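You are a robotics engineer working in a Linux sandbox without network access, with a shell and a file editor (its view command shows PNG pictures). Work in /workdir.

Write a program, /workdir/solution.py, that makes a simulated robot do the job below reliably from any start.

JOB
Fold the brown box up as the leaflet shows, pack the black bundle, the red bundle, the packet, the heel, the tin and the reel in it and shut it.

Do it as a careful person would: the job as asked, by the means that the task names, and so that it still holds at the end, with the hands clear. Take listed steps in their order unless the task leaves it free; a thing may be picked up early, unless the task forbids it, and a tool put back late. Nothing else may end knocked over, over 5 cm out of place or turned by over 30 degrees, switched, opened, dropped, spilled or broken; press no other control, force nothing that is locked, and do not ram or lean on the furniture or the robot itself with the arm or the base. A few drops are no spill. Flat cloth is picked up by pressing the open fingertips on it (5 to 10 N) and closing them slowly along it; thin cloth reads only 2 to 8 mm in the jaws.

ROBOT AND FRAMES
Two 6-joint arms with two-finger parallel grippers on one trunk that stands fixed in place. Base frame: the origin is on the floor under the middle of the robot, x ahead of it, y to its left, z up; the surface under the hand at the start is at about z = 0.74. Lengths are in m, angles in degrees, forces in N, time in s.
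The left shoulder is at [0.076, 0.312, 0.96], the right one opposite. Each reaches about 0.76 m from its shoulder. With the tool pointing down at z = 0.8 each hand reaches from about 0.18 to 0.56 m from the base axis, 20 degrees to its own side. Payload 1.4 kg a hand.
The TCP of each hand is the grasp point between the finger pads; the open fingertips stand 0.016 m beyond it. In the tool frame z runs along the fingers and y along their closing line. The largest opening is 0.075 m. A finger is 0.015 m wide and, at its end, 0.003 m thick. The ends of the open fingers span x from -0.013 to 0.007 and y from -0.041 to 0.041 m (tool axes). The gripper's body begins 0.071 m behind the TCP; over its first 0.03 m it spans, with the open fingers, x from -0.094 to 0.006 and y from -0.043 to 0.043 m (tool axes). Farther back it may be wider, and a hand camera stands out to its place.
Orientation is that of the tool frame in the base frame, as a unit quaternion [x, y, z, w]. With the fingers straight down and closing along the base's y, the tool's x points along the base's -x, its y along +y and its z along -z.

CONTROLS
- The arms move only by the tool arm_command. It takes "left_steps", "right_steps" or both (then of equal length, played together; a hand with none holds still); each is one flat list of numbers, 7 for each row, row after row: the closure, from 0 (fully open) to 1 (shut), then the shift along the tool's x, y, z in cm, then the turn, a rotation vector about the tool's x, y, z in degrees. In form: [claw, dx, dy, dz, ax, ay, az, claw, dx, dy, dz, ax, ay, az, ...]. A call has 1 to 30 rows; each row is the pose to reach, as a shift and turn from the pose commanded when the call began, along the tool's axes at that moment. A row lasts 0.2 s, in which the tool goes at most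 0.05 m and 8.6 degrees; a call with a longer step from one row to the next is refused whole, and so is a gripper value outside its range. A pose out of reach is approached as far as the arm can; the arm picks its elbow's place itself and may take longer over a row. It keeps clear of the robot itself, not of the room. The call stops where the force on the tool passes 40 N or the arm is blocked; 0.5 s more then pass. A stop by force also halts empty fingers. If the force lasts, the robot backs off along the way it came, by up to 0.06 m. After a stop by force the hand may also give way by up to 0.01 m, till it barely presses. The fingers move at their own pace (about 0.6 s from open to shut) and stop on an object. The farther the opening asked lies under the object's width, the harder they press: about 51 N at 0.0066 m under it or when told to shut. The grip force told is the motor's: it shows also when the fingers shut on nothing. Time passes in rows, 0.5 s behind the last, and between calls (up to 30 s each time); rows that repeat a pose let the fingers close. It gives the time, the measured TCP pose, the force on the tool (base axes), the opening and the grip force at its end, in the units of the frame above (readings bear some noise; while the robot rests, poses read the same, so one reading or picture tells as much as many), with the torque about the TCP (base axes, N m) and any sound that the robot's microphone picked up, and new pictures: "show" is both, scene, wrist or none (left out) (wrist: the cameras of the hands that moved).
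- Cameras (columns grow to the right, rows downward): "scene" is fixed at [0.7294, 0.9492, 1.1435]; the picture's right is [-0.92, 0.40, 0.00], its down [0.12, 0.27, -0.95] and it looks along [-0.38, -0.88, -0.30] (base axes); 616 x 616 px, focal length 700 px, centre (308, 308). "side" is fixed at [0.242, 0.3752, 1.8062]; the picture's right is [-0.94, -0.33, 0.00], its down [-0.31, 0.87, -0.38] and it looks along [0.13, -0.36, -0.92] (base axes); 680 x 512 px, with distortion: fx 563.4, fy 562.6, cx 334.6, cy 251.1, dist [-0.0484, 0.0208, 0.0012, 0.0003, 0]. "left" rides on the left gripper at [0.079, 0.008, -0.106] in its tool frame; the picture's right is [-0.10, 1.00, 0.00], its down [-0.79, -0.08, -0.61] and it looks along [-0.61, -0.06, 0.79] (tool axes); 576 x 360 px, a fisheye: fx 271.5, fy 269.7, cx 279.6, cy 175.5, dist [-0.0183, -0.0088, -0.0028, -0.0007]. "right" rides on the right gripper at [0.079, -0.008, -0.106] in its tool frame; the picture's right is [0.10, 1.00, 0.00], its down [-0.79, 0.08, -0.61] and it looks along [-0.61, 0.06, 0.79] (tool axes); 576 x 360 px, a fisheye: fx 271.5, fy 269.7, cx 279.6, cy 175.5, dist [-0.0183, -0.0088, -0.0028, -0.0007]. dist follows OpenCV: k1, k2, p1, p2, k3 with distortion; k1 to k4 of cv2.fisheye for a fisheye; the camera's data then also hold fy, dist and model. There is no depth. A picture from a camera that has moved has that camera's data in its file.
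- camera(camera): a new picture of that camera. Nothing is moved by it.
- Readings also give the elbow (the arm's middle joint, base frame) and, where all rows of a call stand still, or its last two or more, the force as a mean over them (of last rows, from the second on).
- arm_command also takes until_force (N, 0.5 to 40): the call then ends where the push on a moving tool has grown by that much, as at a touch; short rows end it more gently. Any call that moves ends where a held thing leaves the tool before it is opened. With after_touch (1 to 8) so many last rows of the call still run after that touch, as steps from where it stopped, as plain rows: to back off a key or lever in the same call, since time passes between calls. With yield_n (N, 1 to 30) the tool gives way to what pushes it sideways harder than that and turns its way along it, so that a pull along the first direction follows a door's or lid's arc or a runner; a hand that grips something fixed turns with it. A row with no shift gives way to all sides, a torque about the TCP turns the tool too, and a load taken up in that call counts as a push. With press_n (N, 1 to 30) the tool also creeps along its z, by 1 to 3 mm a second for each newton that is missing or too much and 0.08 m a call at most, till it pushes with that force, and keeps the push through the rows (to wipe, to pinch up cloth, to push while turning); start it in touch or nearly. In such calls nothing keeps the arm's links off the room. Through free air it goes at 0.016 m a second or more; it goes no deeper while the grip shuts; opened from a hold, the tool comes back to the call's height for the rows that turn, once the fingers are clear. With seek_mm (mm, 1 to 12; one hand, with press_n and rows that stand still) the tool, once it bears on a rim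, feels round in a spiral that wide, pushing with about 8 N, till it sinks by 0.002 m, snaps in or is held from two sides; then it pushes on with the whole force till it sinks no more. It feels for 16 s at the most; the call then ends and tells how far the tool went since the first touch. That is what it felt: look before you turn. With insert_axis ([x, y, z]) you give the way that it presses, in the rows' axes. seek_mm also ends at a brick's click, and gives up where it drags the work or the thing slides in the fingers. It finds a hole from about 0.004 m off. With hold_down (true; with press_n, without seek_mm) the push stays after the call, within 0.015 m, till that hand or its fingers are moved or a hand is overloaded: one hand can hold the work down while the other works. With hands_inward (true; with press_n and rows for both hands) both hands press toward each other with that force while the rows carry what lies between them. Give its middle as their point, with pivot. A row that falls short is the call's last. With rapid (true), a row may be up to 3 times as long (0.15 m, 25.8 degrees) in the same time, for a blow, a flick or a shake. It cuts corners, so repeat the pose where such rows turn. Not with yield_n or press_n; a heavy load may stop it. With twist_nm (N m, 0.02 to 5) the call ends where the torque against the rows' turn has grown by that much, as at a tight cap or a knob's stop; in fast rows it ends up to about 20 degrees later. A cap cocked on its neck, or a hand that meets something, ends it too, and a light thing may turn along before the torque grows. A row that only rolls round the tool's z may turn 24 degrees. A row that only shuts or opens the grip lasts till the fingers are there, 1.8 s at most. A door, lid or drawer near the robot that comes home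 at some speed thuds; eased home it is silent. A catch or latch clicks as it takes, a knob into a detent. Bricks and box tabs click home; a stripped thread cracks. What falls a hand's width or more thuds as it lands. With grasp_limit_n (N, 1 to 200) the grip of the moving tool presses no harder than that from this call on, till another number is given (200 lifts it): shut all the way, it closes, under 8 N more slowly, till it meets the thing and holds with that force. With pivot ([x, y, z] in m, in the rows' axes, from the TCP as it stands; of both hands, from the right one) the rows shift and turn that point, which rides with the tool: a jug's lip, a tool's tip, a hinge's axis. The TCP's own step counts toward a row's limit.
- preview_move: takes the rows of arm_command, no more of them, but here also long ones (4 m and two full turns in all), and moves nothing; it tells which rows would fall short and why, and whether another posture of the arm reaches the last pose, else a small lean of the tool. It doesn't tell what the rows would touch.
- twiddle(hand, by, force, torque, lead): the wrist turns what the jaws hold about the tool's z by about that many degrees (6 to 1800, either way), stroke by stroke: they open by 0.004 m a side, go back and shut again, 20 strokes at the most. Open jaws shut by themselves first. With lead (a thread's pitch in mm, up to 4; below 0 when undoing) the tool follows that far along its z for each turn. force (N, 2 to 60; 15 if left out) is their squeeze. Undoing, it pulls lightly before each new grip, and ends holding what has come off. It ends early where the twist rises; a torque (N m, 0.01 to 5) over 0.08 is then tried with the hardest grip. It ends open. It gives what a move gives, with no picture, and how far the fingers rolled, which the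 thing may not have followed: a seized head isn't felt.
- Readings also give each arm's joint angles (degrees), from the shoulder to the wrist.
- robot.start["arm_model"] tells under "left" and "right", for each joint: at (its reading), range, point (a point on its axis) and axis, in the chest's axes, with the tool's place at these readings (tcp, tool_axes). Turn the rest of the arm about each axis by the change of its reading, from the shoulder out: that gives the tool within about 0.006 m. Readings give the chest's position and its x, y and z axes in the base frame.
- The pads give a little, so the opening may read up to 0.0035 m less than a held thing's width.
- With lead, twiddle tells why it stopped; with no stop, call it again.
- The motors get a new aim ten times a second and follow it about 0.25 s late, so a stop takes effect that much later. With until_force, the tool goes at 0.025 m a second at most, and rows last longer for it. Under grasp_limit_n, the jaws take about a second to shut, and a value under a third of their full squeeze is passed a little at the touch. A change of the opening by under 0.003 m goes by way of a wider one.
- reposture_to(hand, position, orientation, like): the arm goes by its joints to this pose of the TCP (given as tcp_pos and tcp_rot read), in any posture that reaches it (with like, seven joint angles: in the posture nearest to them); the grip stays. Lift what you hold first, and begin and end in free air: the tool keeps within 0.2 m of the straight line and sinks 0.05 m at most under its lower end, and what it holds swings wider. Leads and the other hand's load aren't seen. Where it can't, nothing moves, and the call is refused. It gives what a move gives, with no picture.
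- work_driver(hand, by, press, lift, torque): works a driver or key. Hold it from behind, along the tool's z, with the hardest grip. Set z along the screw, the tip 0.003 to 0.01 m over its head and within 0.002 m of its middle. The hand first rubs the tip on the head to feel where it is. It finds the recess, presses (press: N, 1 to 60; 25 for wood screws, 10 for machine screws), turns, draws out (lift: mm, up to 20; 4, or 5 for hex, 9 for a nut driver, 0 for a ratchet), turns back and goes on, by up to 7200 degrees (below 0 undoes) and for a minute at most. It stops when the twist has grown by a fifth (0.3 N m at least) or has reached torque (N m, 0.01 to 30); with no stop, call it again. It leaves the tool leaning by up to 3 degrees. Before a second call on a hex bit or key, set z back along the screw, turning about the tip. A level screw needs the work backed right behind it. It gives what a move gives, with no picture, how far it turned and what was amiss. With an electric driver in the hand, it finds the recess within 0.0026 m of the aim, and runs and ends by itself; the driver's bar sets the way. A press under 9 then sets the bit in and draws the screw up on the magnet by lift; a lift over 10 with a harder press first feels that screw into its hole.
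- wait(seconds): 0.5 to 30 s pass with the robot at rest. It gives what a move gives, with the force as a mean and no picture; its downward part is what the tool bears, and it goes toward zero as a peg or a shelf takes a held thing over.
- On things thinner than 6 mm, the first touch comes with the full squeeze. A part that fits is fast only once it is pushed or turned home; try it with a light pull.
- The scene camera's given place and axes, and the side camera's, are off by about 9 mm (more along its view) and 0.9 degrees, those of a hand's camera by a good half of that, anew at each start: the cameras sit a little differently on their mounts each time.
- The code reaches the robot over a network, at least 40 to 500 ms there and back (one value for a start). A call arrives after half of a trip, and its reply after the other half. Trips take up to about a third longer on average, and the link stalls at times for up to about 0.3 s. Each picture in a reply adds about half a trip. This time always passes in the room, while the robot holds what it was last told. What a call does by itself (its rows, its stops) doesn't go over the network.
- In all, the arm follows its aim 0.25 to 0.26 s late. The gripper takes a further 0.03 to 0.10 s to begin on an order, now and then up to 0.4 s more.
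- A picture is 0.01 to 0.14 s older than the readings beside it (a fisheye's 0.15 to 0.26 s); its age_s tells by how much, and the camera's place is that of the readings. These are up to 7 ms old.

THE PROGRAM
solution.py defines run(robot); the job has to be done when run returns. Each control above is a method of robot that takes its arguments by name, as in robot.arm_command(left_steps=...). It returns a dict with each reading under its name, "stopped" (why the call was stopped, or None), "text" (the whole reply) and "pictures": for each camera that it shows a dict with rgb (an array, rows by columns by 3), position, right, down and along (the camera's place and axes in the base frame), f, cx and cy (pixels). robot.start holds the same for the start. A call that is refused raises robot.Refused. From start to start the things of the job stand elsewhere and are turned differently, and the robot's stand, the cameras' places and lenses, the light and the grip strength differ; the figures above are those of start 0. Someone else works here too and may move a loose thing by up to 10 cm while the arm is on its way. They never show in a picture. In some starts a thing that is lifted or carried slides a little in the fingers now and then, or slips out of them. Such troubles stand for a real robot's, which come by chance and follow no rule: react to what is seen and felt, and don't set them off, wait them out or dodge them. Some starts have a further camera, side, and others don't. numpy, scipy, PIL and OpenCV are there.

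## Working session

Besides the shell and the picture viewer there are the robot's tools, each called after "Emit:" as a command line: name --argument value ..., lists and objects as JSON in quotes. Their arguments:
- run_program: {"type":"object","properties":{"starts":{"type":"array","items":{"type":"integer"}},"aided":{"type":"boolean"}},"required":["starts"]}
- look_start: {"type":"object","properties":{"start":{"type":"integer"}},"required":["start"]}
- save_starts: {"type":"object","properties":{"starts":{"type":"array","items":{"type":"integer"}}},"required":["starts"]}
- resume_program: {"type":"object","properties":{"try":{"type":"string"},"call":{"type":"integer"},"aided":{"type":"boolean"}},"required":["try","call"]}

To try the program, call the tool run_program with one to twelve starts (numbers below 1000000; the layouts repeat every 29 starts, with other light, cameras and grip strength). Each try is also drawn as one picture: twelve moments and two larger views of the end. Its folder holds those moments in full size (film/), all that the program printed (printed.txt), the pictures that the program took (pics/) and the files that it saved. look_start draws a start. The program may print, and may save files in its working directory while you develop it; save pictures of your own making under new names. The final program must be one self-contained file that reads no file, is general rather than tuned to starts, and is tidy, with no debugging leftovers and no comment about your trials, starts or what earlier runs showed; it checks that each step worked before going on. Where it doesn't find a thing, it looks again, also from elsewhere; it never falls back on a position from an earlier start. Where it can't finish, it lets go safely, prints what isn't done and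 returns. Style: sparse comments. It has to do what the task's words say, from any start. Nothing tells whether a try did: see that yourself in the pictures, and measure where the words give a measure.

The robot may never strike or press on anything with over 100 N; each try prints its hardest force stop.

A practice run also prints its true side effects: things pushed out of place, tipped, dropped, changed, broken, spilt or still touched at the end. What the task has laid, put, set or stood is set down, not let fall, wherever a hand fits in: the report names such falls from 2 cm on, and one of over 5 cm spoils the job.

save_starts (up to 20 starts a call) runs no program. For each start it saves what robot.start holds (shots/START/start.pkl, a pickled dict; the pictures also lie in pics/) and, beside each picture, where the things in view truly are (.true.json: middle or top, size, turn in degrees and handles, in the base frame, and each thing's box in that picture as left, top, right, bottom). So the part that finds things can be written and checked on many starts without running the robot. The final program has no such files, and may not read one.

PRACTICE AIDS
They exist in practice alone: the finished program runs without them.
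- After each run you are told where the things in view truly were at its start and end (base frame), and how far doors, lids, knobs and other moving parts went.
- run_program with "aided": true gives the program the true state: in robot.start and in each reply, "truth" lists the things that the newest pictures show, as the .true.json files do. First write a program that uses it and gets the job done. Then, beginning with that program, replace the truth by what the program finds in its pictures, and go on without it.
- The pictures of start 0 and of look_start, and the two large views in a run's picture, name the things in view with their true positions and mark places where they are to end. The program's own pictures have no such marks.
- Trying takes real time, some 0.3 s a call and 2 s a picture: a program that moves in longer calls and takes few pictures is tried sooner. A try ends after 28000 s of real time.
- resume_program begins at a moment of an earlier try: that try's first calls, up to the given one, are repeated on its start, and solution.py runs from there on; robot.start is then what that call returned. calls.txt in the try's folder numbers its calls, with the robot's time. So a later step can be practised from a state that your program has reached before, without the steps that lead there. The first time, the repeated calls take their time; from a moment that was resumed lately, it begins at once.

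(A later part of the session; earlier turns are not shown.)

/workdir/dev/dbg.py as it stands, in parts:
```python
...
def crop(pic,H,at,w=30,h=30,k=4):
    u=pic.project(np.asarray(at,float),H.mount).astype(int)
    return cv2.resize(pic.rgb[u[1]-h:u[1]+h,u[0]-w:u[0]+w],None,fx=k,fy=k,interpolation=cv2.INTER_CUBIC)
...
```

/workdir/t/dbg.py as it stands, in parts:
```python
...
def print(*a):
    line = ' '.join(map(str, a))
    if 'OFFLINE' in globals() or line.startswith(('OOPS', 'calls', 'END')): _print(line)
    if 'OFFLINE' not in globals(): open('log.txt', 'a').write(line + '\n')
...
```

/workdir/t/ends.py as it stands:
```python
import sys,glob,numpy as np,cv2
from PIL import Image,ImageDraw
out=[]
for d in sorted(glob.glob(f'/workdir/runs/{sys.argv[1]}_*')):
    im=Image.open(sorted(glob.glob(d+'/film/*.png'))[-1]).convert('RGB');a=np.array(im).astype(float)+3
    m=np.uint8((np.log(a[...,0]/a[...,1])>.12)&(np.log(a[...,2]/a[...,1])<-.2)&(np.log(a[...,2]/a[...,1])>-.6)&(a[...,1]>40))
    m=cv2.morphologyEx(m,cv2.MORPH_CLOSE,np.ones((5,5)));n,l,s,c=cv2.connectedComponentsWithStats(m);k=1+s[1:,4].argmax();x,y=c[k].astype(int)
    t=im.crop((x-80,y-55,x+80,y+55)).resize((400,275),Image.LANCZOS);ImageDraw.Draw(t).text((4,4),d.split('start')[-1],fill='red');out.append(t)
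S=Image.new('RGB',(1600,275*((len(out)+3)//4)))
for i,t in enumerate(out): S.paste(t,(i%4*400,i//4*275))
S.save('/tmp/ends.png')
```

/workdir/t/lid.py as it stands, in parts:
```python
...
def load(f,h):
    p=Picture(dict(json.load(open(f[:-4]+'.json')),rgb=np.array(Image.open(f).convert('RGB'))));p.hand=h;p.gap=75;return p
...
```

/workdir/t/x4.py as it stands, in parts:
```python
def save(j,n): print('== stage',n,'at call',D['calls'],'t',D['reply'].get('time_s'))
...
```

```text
truly, at the start (base frame, m): brown box middle [0.372, -0.05, 0.741], turned -87.0 degrees; black bundle middle [0.31, 0.175, 0.75], turned 49.0 degrees; brown box inside top [0.373, -0.049, 0.743], turned -87.0 degrees; red bundle middle [0.593, -0.351, 0.75], turned 178.0 degrees; packet middle [0.531, 0.132, 0.751], turned 16.0 degrees; heel middle [0.513, -0.257, 0.751], turned 14.0 degrees; tin middle [0.375, -0.325, 0.75], turned 39.0 degrees; reel middle [0.673, 0.118, 0.755], turned 134.0 degrees; yellow duster middle [0.323, -0.677, 0.74]; grey heel lift middle [0.592, 0.63, 0.744], turned -94.0 degrees; orange heel lift middle [0.591, 0.715, 0.744], turned -83.0 degrees; cream heel lift middle [0.671, 0.63, 0.744], turned -92.0 degrees; brown box right front ear middle [0.275, -0.187, 0.741], turned to -0.0 degrees (shut 90.0, open 0.0); pink sock middle [0.59, -0.782, 0.743]; brown box right side middle [0.38, -0.18, 0.741], turned to 0.0 degrees (shut 90.0, open 0.0); brown heel lift middle [0.672, 0.715, 0.744], turned -98.0 degrees
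truly, at the end (base frame, m): brown box middle [0.412, -0.01, 0.741], turned -61.0 degrees; black bundle middle [0.4, 0.017, 0.753], turned 117.0 degrees; brown box inside top [0.413, -0.009, 0.743], turned -61.0 degrees; red bundle middle [0.424, -0.023, 0.753], turned -64.0 degrees; packet middle [0.357, 0.039, 0.754], turned 28.0 degrees; heel middle [0.42, -0.085, 0.754], turned -153.0 degrees; tin middle [0.475, -0.05, 0.753], turned 137.0 degrees; reel middle [0.406, 0.069, 0.758], turned 89.0 degrees; brown box right front ear middle [0.383, -0.114, 0.766], turned to 89.6 degrees (shut 90.0, open 0.0); brown box wall top middle [0.345, -0.047, 0.791], turned to 79.5 degrees (shut 90.0, open 0.0); brown box left side middle [0.36, 0.083, 0.766], turned to 89.7 degrees (shut 90.0, open 0.0); brown box left lid wing middle [0.366, 0.081, 0.768], turned to 90.7 degrees (shut 90.0, open 0.0); brown box right side middle [0.464, -0.103, 0.766], turned to 89.7 degrees (shut 90.0, open 0.0); brown box right lid wing middle [0.465, -0.097, 0.768], turned to 90.4 degrees (shut 90.0, open 0.0); brown box front wall middle [0.342, -0.048, 0.766], turned to 89.5 degrees (shut 90.0, open 0.0); brown box left back ear middle [0.44, 0.096, 0.766], turned to 89.4 degrees (shut 90.0, open 0.0)
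truly, parts that move: brown box right front ear turns from 90 (shut) to 0 (open) degrees: -0 at the start, -12.7 to 148.8 on the way, 89.6 at the end; brown box right side turns from 90 (shut) to 0 (open) degrees: 0 at the start, 0 to 140.7 on the way, 89.7 at the end; brown box left front ear turns from 90 (shut) to 0 (open) degrees: -0 at the start, -70.9 to 153.6 on the way, 89.6 at the end; brown box left side turns from 90 (shut) to 0 (open) degrees: 0 at the start, 0 to 158.4 on the way, 89.7 at the end; brown box front wall turns from 90 (shut) to 0 (open) degrees: -0 at the start, -0 to 90.6 on the way, 89.5 at the end; brown box wall top turns from 90 (shut) to 0 (open) degrees: -0 at the start, -0 to 98.6 on the way, 79.5 at the end; brown box right back ear turns from 90 (shut) to 0 (open) degrees: 0 at the start, -12.7 to 169.9 on the way, 88.2 at the end; brown box inner wall turns from 90 (shut) to 0 (open) degrees: -0 at the start, -0 to 109.9 on the way, 99.5 at the end
The box is folded, packed and shut.

start 124338: the program ran to its end; ended at 1314 s after 681 calls; force stops 0; side effects: none; picture: runs/109_start124338/film.png
truly, at the start (base frame, m): brown box middle [0.429, 0.04, 0.741], turned -71.0 degrees; black bundle middle [0.402, 0.248, 0.75], turned -75.0 degrees; brown box inside top [0.431, 0.041, 0.743], turned -71.0 degrees; red bundle middle [0.337, -0.251, 0.75], turned -146.0 degrees; packet middle [0.665, 0.266, 0.751], turned 84.0 degrees; heel middle [0.657, -0.288, 0.751], turned -134.0 degrees; tin middle [0.532, -0.221, 0.75], turned -89.0 degrees; reel middle [0.27, 0.283, 0.755], turned 126.0 degrees; brown box left front ear middle [0.287, 0.129, 0.741], turned to -0.0 degrees (shut 90.0, open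 0.0); brown box left side middle [0.386, 0.164, 0.741], turned to 0.0 degrees (shut 90.0, open 0.0); brown box front wall middle [0.332, 0.006, 0.741], turned to -0.0 degrees (shut 90.0, open 0.0); brown box wall top middle [0.305, -0.003, 0.741], turned to -0.0 degrees (shut 90.0, open 0.0); brown box inner wall middle [0.279, -0.012, 0.741], turned to -0.0 degrees (shut 90.0, open 0.0); brown box left back ear middle [0.483, 0.198, 0.741], turned to 0.0 degrees (shut 90.0, open 0.0); yellow duster middle [0.373, -0.577, 0.74]; brown box back wall middle [0.527, 0.075, 0.741], turned to -0.0 degrees (shut 90.0, open 0.0)
truly, at the end (base frame, m): brown box middle [0.395, 0.013, 0.741], turned -63.0 degrees; brown box inside top [0.396, 0.013, 0.743], turned -63.0 degrees; red bundle middle [0.408, 0.002, 0.753], turned -64.0 degrees; packet middle [0.346, 0.066, 0.754], turned -154.0 degrees; heel middle [0.399, -0.06, 0.754], turned 26.0 degrees; tin middle [0.46, -0.041, 0.753], turned 3.0 degrees; reel middle [0.401, 0.097, 0.761], turned -152.0 degrees; brown box right front ear middle [0.362, -0.091, 0.766], turned to 89.6 degrees (shut 90.0, open 0.0); brown box left lid wing middle [0.353, 0.105, 0.769], turned to 91.2 degrees (shut 90.0, open 0.0); brown box left side middle [0.347, 0.108, 0.766], turned to 90.7 degrees (shut 90.0, open 0.0); brown box left back ear middle [0.427, 0.117, 0.766], turned to 89.8 degrees (shut 90.0, open 0.0); brown box right side middle [0.443, -0.083, 0.766], turned to 89.6 degrees (shut 90.0, open 0.0); brown box right lid wing middle [0.445, -0.077, 0.769], turned to 89.1 degrees (shut 90.0, open 0.0); brown box wall top middle [0.327, -0.022, 0.791], turned to 80.9 degrees (shut 90.0, open 0.0); brown box front wall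 middle [0.324, -0.023, 0.766], turned to 89.5 degrees (shut 90.0, open 0.0); brown box inner wall middle [0.33, -0.02, 0.768], turned to 98.1 degrees (shut 90.0, open 0.0)
truly, parts that move: brown box left front ear turns from 90 (shut) to 0 (open) degrees: -0 at the start, -27.9 to 153.1 on the way, 89.6 at the end; brown box left side turns from 90 (shut) to 0 (open) degrees: 0 at the start, 0 to 146.7 on the way, 90.7 at the end; brown box front wall turns from 90 (shut) to 0 (open) degrees: -0 at the start, -0 to 90.6 on the way, 89.5 at the end; brown box wall top turns from 90 (shut) to 0 (open) degrees: -0 at the start, -0 to 98.1 on the way, 80.9 at the end; brown box inner wall turns from 90 (shut) to 0 (open) degrees: -0 at the start, -0 to 110.6 on the way, 98.1 at the end; brown box left back ear turns from 90 (shut) to 0 (open) degrees: 0 at the start, -27.9 to 167.2 on the way, 89.8 at the end; brown box back wall turns from 90 (shut) to 0 (open) degrees: -0 at the start, -0.1 to 90.5 on the way, 88 at the end; brown box right front ear turns from 90 (shut) to 0 (open) degrees: -0 at the start, -5.5 to 147.4 on the way, 89.6 at the end
The box is folded, packed and shut.

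start 125528: the program ran to its end; ended at 1239 s after 602 calls; force stops 0; side effects: none; picture: runs/109_start125528/film.png
truly, at the start (base frame, m): brown box middle [0.378, 0.051, 0.741], turned -115.0 degrees; black bundle middle [0.308, 0.275, 0.75], turned 93.0 degrees; brown box inside top [0.38, 0.05, 0.743], turned -115.0 degrees; red bundle middle [0.253, -0.228, 0.75], turned 2.0 degrees; packet middle [0.546, 0.288, 0.751], turned -146.0 degrees; heel middle [0.356, -0.232, 0.751], turned 143.0 degrees; tin middle [0.466, -0.216, 0.75], turned 68.0 degrees; reel middle [0.622, 0.232, 0.755], turned -2.0 degrees; brown box right side middle [0.322, -0.068, 0.741], turned to 0.0 degrees (shut 90.0, open 0.0); brown box right back ear middle [0.416, -0.112, 0.741], turned to 0.0 degrees (shut 90.0, open 0.0); brown box right front ear middle [0.228, -0.023, 0.741], turned to -0.0 degrees (shut 90.0, open 0.0); brown box back wall middle [0.472, 0.007, 0.741], turned to -0.0 degrees (shut 90.0, open 0.0); brown box front wall middle [0.284, 0.095, 0.741], turned to -0.0 degrees (shut 90.0, open 0.0); brown box right lid wing middle [0.513, -0.146, 0.741], turned to 0.0 degrees (shut 90.0, open 0.0); brown box wall top middle [0.259, 0.107, 0.741], turned to -0.0 degrees (shut 90.0, open 0.0); brown box inner wall middle [0.234, 0.118, 0.741], turned to -0.0 degrees (shut 90.0, open 0.0)
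truly, at the end (base frame, m): brown box middle [0.382, 0.004, 0.741], turned -67.0 degrees; black bundle middle [0.377, 0.031, 0.753], turned 110.0 degrees; brown box inside top [0.384, 0.005, 0.743], turned -67.0 degrees; red bundle middle [0.392, -0.01, 0.753], turned -68.0 degrees; packet middle [0.333, 0.059, 0.754], turned -157.0 degrees; heel middle [0.38, -0.073, 0.754], turned -157.0 degrees; reel middle [0.391, 0.078, 0.758], turned -47.0 degrees; brown box left lid wing middle [0.346, 0.1, 0.769], turned to 89.8 degrees (shut 90.0, open 0.0); brown box left side middle [0.34, 0.102, 0.766], turned to 89.8 degrees (shut 90.0, open 0.0); brown box right front ear middle [0.343, -0.097, 0.766], turned to 89.6 degrees (shut 90.0, open 0.0); brown box left back ear middle [0.42, 0.107, 0.766], turned to 89.5 degrees (shut 90.0, open 0.0); brown box right side middle [0.425, -0.094, 0.766], turned to 89.7 degrees (shut 90.0, open 0.0); brown box right lid wing middle [0.427, -0.087, 0.769], turned to 90.8 degrees (shut 90.0, open 0.0); brown box wall top middle [0.312, -0.026, 0.791], turned to 78.1 degrees (shut 90.0, open 0.0); brown box left front ear middle [0.282, 0.045, 0.766], turned to 89.6 degrees (shut 90.0, open 0.0); brown box front wall middle [0.309, -0.027, 0.766], turned to 89.6 degrees (shut 90.0, open 0.0)
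truly, parts that move: brown box right side turns from 90 (shut) to 0 (open) degrees: 0 at the start, 0 to 143 on the way, 89.7 at the end; brown box right back ear turns from 90 (shut) to 0 (open) degrees: 0 at the start, -19.1 to 168.3 on the way, 91.8 at the end; brown box right front ear turns from 90 (shut) to 0 (open) degrees: -0 at the start, -19.1 to 149.6 on the way, 89.6 at the end; brown box back wall turns from 90 (shut) to 0 (open) degrees: -0 at the start, -1.2 to 90.5 on the way, 87.4 at the end; brown box front wall turns from 90 (shut) to 0 (open) degrees: -0 at the start, -0 to 90.6 on the way, 89.6 at the end; brown box right lid wing turns from 90 (shut) to 0 (open) degrees: 0 at the start, 0 to 160.7 on the way, 90.8 at the end; brown box wall top turns from 90 (shut) to 0 (open) degrees: -0 at the start, -0 to 97.7 on the way, 78.1 at the end; brown box inner wall turns from 90 (shut) to 0 (open) degrees: -0 at the start, -0 to 110.9 on the way, 100.9 at the end
The box is folded, packed and shut.

start 126718: the program ran to its end; ended at 1174 s after 624 calls; force stops 0; side effects: none; picture: runs/109_start126718/film.png
truly, at the start (base frame, m): brown box middle [0.411, 0.011, 0.741], turned -87.0 degrees; black bundle middle [0.266, 0.263, 0.75], turned 41.0 degrees; brown box inside top [0.413, 0.011, 0.743], turned -87.0 degrees; red bundle middle [0.258, -0.293, 0.75], turned -11.0 degrees; packet middle [0.618, 0.263, 0.751], turned 145.0 degrees; heel middle [0.469, -0.181, 0.751], turned 151.0 degrees; tin middle [0.417, -0.29, 0.75], turned -37.0 degrees; reel middle [0.459, 0.259, 0.755], turned -71.0 degrees; brown box right front ear middle [0.313, -0.125, 0.741], turned to -0.0 degrees (shut 90.0, open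 0.0); brown box right side middle [0.418, -0.12, 0.741], turned to 0.0 degrees (shut 90.0, open 0.0); brown box front wall middle [0.307, 0.006, 0.741], turned to -0.0 degrees (shut 90.0, open 0.0); brown box wall top middle [0.279, 0.004, 0.741], turned to -0.0 degrees (shut 90.0, open 0.0); brown box inner wall middle [0.252, 0.003, 0.741], turned to -0.0 degrees (shut 90.0, open 0.0); brown box left front ear middle [0.299, 0.136, 0.741], turned to -0.0 degrees (shut 90.0, open 0.0); brown box right back ear middle [0.521, -0.114, 0.741], turned to 0.0 degrees (shut 90.0, open 0.0); brown box back wall middle [0.515, 0.017, 0.741], turned to -0.0 degrees (shut 90.0, open 0.0)
truly, at the end (base frame, m): brown box middle [0.384, 0.002, 0.741], turned -67.0 degrees; black bundle middle [0.377, 0.029, 0.753], turned 109.0 degrees; red bundle middle [0.395, -0.01, 0.753], turned -69.0 degrees; packet middle [0.338, 0.057, 0.754], turned -157.0 degrees; heel middle [0.384, -0.073, 0.754], turned -160.0 degrees; tin middle [0.442, -0.047, 0.753], turned 55.0 degrees; reel middle [0.389, 0.076, 0.758], turned -171.0 degrees; brown box right front ear middle [0.344, -0.099, 0.766], turned to 89.6 degrees (shut 90.0, open 0.0); brown box left side middle [0.343, 0.1, 0.766], turned to 89.7 degrees (shut 90.0, open 0.0); brown box left lid wing middle [0.349, 0.098, 0.768], turned to 90.2 degrees (shut 90.0, open 0.0); brown box right side middle [0.425, -0.096, 0.766], turned to 89.7 degrees (shut 90.0, open 0.0); brown box right lid wing middle [0.428, -0.09, 0.768], turned to 90.6 degrees (shut 90.0, open 0.0); brown box left back ear middle [0.424, 0.104, 0.766], turned to 89.4 degrees (shut 90.0, open 0.0); brown box wall top middle [0.314, -0.028, 0.791], turned to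 81.2 degrees (shut 90.0, open 0.0); brown box left front ear middle [0.284, 0.044, 0.766], turned to 89.6 degrees (shut 90.0, open 0.0); brown box front wall middle [0.311, -0.029, 0.766], turned to 89.5 degrees (shut 90.0, open 0.0)
truly, parts that move: brown box right front ear turns from 90 (shut) to 0 (open) degrees: -0 at the start, -9.7 to 146.7 on the way, 89.6 at the end; brown box right side turns from 90 (shut) to 0 (open) degrees: 0 at the start, 0 to 139.2 on the way, 89.7 at the end; brown box front wall turns from 90 (shut) to 0 (open) degrees: -0 at the start, -0 to 90.6 on the way, 89.5 at the end; brown box wall top turns from 90 (shut) to 0 (open) degrees: -0 at the start, -0 to 97.7 on the way, 81.2 at the end; brown box inner wall turns from 90 (shut) to 0 (open) degrees: -0 at the start, -0 to 109.9 on the way, 97.9 at the end; brown box left front ear turns from 90 (shut) to 0 (open) degrees: -0 at the start, -62 to 149.3 on the way, 89.6 at the end; brown box right back ear turns from 90 (shut) to 0 (open) degrees: 0 at the start, -9.7 to 166.6 on the way, 90 at the end; brown box back wall turns from 90 (shut) to 0 (open) degrees: -0 at the start, -0.5 to 90.6 on the way, 87.4 at the end
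The box is folded, packed and shut.

start 127917: the program ran to its end; ended at 1358 s after 625 calls; force stops 0; side effects: none; picture: runs/109_start127917/film.png
truly, at the start (base frame, m): brown box middle [0.444, -0.017, 0.741], turned -90.0 degrees; black bundle middle [0.445, 0.208, 0.75], turned 82.0 degrees; brown box inside top [0.445, -0.017, 0.743], turned -90.0 degrees; red bundle middle [0.499, -0.265, 0.75], turned -137.0 degrees; packet middle [0.607, 0.19, 0.751], turned 28.0 degrees; heel middle [0.639, -0.229, 0.751], turned 125.0 degrees; tin middle [0.317, -0.231, 0.75], turned -1.0 degrees; reel middle [0.568, 0.263, 0.755], turned -81.0 degrees; yellow duster middle [0.423, -0.627, 0.74]; brown box right front ear middle [0.338, -0.147, 0.741], turned to -0.0 degrees (shut 90.0, open 0.0); brown box left front ear middle [0.34, 0.115, 0.741], turned to -0.0 degrees (shut 90.0, open 0.0)
truly, at the end (base frame, m): brown box middle [0.4, -0.01, 0.741], turned -61.0 degrees; black bundle middle [0.391, 0.018, 0.753], turned 117.0 degrees; brown box inside top [0.401, -0.009, 0.743], turned -61.0 degrees; red bundle middle [0.419, -0.018, 0.753], turned -62.0 degrees; packet middle [0.351, 0.041, 0.754], turned 28.0 degrees; heel middle [0.406, -0.082, 0.754], turned -150.0 degrees; tin middle [0.463, -0.051, 0.753], turned 48.0 degrees; reel middle [0.396, 0.068, 0.758], turned -124.0 degrees; brown box right front ear middle [0.371, -0.115, 0.766], turned to 89.6 degrees (shut 90.0, open 0.0); brown box left lid wing middle [0.355, 0.081, 0.769], turned to 90.7 degrees (shut 90.0, open 0.0); brown box left side middle [0.348, 0.083, 0.766], turned to 89.7 degrees (shut 90.0, open 0.0); brown box wall top middle [0.333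, -0.047, 0.791], turned to 80.3 degrees (shut 90.0, open 0.0); brown box left back ear middle [0.428, 0.096, 0.766], turned to 89.4 degrees (shut 90.0, open 0.0); brown box right side middle [0.451, -0.104, 0.766], turned to 89.7 degrees (shut 90.0, open 0.0); brown box right lid wing middle [0.453, -0.097, 0.769], turned to 90.5 degrees (shut 90.0, open 0.0); brown box front wall middle [0.33, -0.048, 0.766], turned to 89.5 degrees (shut 90.0, open 0.0)
truly, parts that move: brown box right front ear turns from 90 (shut) to 0 (open) degrees: -0 at the start, -11 to 147.1 on the way, 89.6 at the end; brown box left front ear turns from 90 (shut) to 0 (open) degrees: -0 at the start, -71.4 to 151.7 on the way, 89.6 at the end; brown box right side turns from 90 (shut) to 0 (open) degrees: 0 at the start, 0 to 139.9 on the way, 89.7 at the end; brown box left side turns from 90 (shut) to 0 (open) degrees: 0 at the start, 0 to 158.6 on the way, 89.7 at the end; brown box inner wall turns from 90 (shut) to 0 (open) degrees: -0 at the start, -0 to 110.3 on the way, 98.8 at the end; brown box wall top turns from 90 (shut) to 0 (open) degrees: -0 at the start, -0 to 97.8 on the way, 80.3 at the end; brown box front wall turns from 90 (shut) to 0 (open) degrees: -0 at the start, -0.1 to 90.6 on the way, 89.5 at the end; brown box right back ear turns from 90 (shut) to 0 (open) degrees: 0 at the start, -11 to 166.7 on the way, 90.1 at the end
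The box is folded, packed and shut.

start 129086: the program ran to its end; ended at 1522 s after 730 calls; force stops 1, the hardest at 40 N; side effects: none; picture: runs/109_start129086/film.png
truly, at the start (base frame, m): brown box middle [0.41, -0.048, 0.741], turned -116.0 degrees; black bundle middle [0.661, 0.072, 0.75], turned -74.0 degrees; brown box inside top [0.412, -0.049, 0.743], turned -116.0 degrees; red bundle middle [0.295, -0.308, 0.75], turned -157.0 degrees; packet middle [0.394, 0.188, 0.751], turned -21.0 degrees; heel middle [0.389, -0.306, 0.751], turned -108.0 degrees; tin middle [0.665, -0.325, 0.75], turned 37.0 degrees; reel middle [0.206, 0.162, 0.755], turned -60.0 degrees; brown box inner wall middle [0.267, 0.02, 0.741], turned to -0.0 degrees (shut 90.0, open 0.0); brown box wall top middle [0.291, 0.009, 0.741], turned to -0.0 degrees (shut 90.0, open 0.0); brown box front wall middle [0.316, -0.004, 0.741], turned to -0.0 degrees (shut 90.0, open 0.0); brown box left front ear middle [0.372, 0.115, 0.741], turned to -0.0 degrees (shut 90.0, open 0.0); brown box right front ear middle [0.259, -0.121, 0.741], turned to -0.0 degrees (shut 90.0, open 0.0); brown box right side middle [0.353, -0.167, 0.741], turned to 0.0 degrees (shut 90.0, open 0.0); brown box left side middle [0.467, 0.07, 0.741], turned to 0.0 degrees (shut 90.0, open 0.0); brown box right back ear middle [0.447, -0.211, 0.741], turned to 0.0 degrees (shut 90.0, open 0.0)
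truly, at the end (base frame, m): brown box middle [0.395, -0.014, 0.741], turned -68.0 degrees; black bundle middle [0.388, 0.01, 0.753], turned -64.0 degrees; brown box inside top [0.397, -0.014, 0.743], turned -68.0 degrees; red bundle middle [0.408, -0.03, 0.753], turned -69.0 degrees; packet middle [0.347, 0.041, 0.754], turned 21.0 degrees; heel middle [0.391, -0.087, 0.754], turned 18.0 degrees; tin middle [0.45, -0.071, 0.753], turned 129.0 degrees; reel middle [0.405, 0.062, 0.758], turned -61.0 degrees; brown box right front ear middle [0.354, -0.115, 0.766], turned to 89.6 degrees (shut 90.0, open 0.0); brown box right side middle [0.436, -0.113, 0.766], turned to 89.7 degrees (shut 90.0, open 0.0); brown box left side middle [0.355, 0.084, 0.766], turned to 89.7 degrees (shut 90.0, open 0.0); brown box left lid wing middle [0.361, 0.081, 0.769], turned to 91.6 degrees (shut 90.0, open 0.0); brown box wall top middle [0.325, -0.043, 0.791], turned to 81.2 degrees (shut 90.0, open 0.0); brown box right lid wing middle [0.438, -0.107, 0.769], turned to 90.3 degrees (shut 90.0, open 0.0); brown box left back ear middle [0.435, 0.087, 0.766], turned to 90.3 degrees (shut 90.0, open 0.0); brown box front wall middle [0.322, -0.044, 0.766], turned to 89.5 degrees (shut 90.0, open 0.0)
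truly, parts that move: brown box inner wall turns from 90 (shut) to 0 (open) degrees: -0 at the start, -0 to 110 on the way, 97.9 at the end; brown box wall top turns from 90 (shut) to 0 (open) degrees: -0 at the start, -0 to 98.6 on the way, 81.2 at the end; brown box front wall turns from 90 (shut) to 0 (open) degrees: -0 at the start, -0 to 90.6 on the way, 89.5 at the end; brown box left front ear turns from 90 (shut) to 0 (open) degrees: -0 at the start, -64.8 to 151.4 on the way, 89.6 at the end; brown box right front ear turns from 90 (shut) to 0 (open) degrees: -0 at the start, -20.6 to 146.6 on the way, 89.6 at the end; brown box right side turns from 90 (shut) to 0 (open) degrees: 0 at the start, 0 to 143.5 on the way, 89.7 at the end; brown box left side turns from 90 (shut) to 0 (open) degrees: 0 at the start, 0 to 156.5 on the way, 89.7 at the end; brown box right back ear turns from 90 (shut) to 0 (open) degrees: 0 at the start, -20.6 to 167.3 on the way, 90.6 at the end
The box is folded, packed and shut.
```

```bash
cd /workdir && python3 t/ends.py 109 && python3 - <<'E'
import glob,json
import numpy as np, cv2
from PIL import Image,ImageDraw
key=lambda f:int(f.split('/')[-1].split('_')[0])
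R=(116007,118380,124338,125528,121958,126718)
S=Image.new('RGB',(1920,900))
def yellow(f,box):
    h=cv2.cvtColor(np.array(Image.open(f).convert('RGB').crop(box)),cv2.COLOR_RGB2HSV).astype(int)
    return ((np.minimum(h[...,0],180-h[...,0])<6)&(h[...,1]>170)&(h[...,2]>35)).sum()
for j,r in enumerate(R):
    d=f'runs/109_start{r}'
    L=sorted(glob.glob(d+'/pics/*_left.png'),key=key)
    high=[f for f in L if json.load(open(f[:-3]+'json'))['position'][2]>1.0 and yellow(f,(220,70,320,150))>60 and glob.glob(d+f'/pics/{key(f)+1}_right.png')]
    f=high[-1];g=d+f'/pics/{key(f)+1}_right.png'
    for i,(p,box) in enumerate(((f,(170,45,370,170)),(g,(170,40,370,165)))):
        t=Image.open(p).convert('RGB').crop(box).resize((480,300),Image.LANCZOS);ImageDraw.Draw(t).text((4,4),f"{r} {p.split('/')[-1]} of {key(L[-1])}",fill='red');S.paste(t,((j%2*2+i)*480,j//2*300))
S.save('/tmp/b.png')
E
```

```text
(no output)
```

View /tmp/b.png

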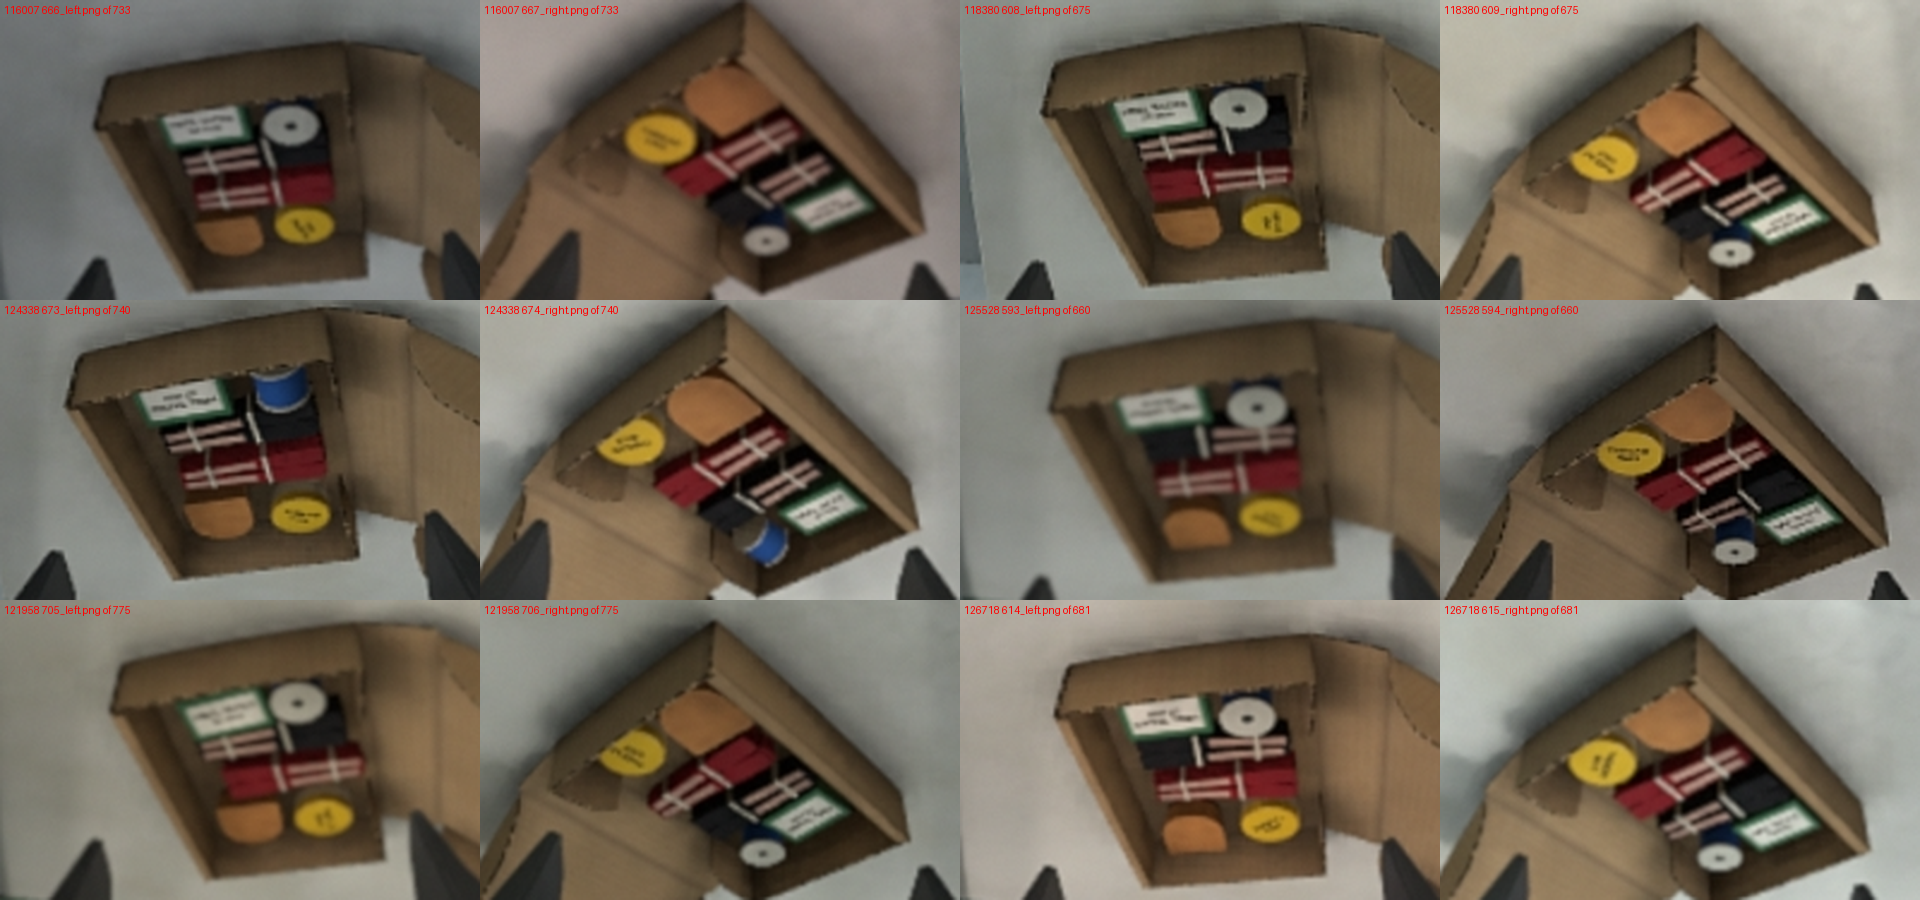

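View /tmp/ends.png

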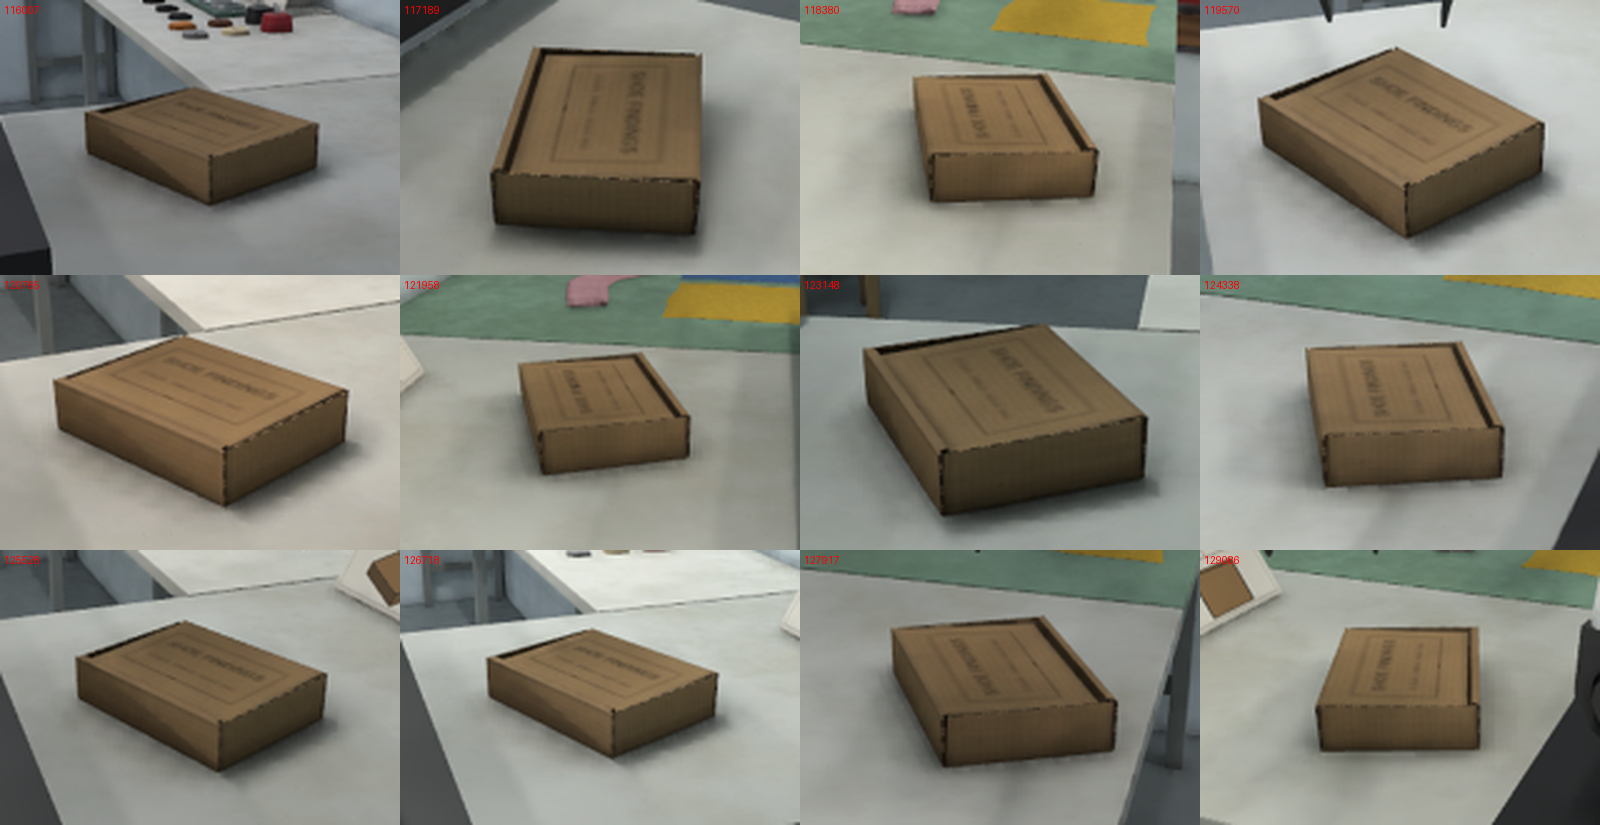

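```bash
cd /workdir && cmp solution.py runs/109_start124338/solution.py && echo same && python3 - <<'E'
import glob
from PIL import Image,ImageDraw
key=lambda f:int(f.split('/')[-1].split('_')[0])
d='runs/109_start124338'
L=[f for f in sorted(glob.glob(d+'/pics/*_left.png'),key=key) if 85<key(f)<640]
print(len(L))
n=len(L);S=Image.new('RGB',(1944,135*((n+8)//9)))
for i,f in enumerate(L):
    t=Image.open(f).convert('RGB').resize((216,135),Image.LANCZOS);ImageDraw.Draw(t).text((4,4),str(key(f)),fill='red');S.paste(t,(i%9*216,i//9*135))
S.save('/tmp/b.png')
E
```

```text
same
86
```

View /tmp/b.png

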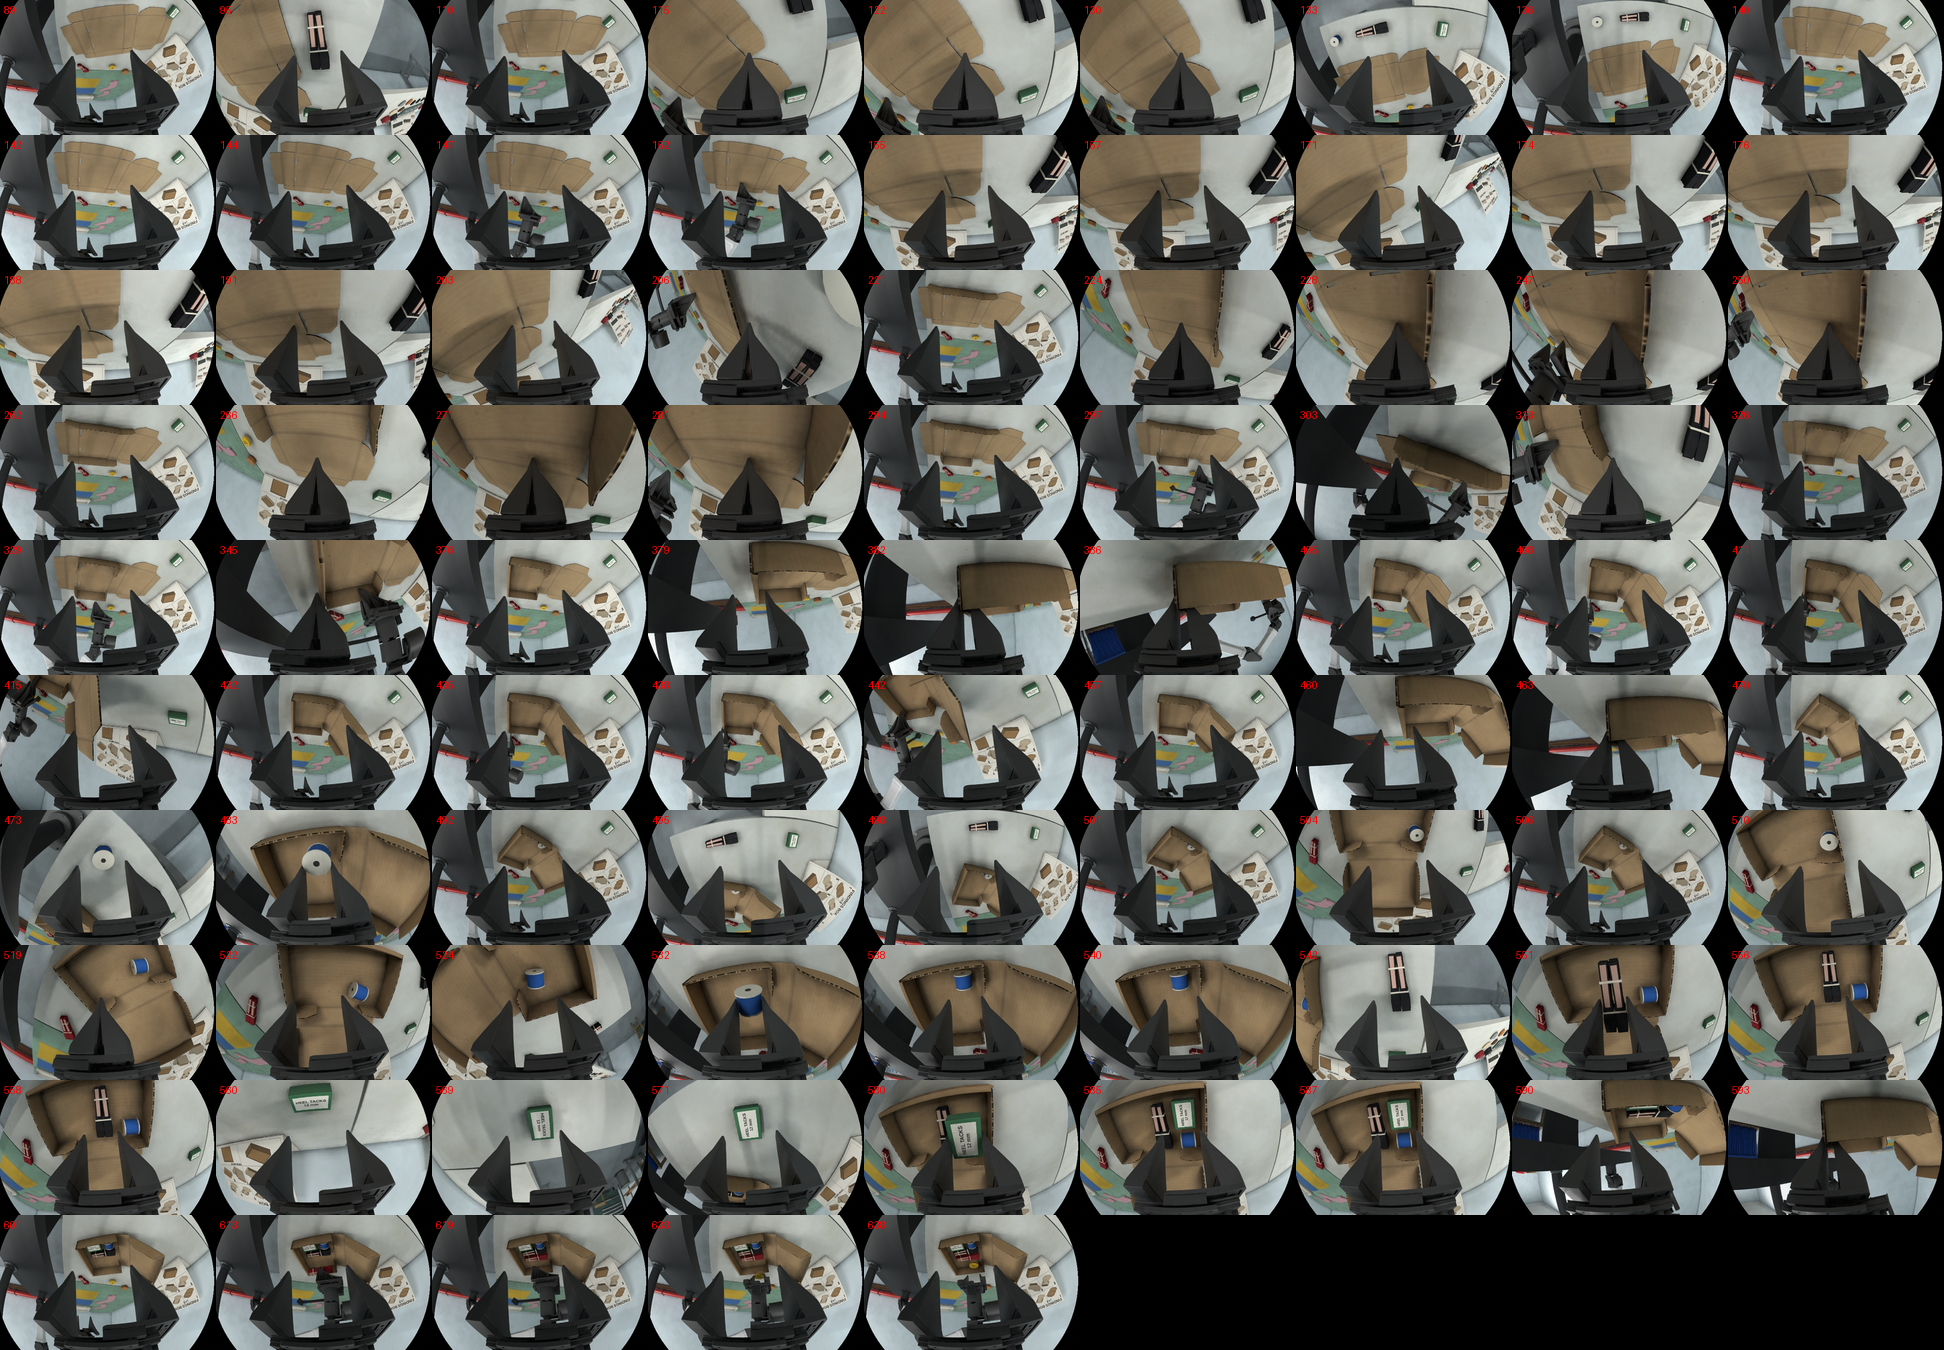

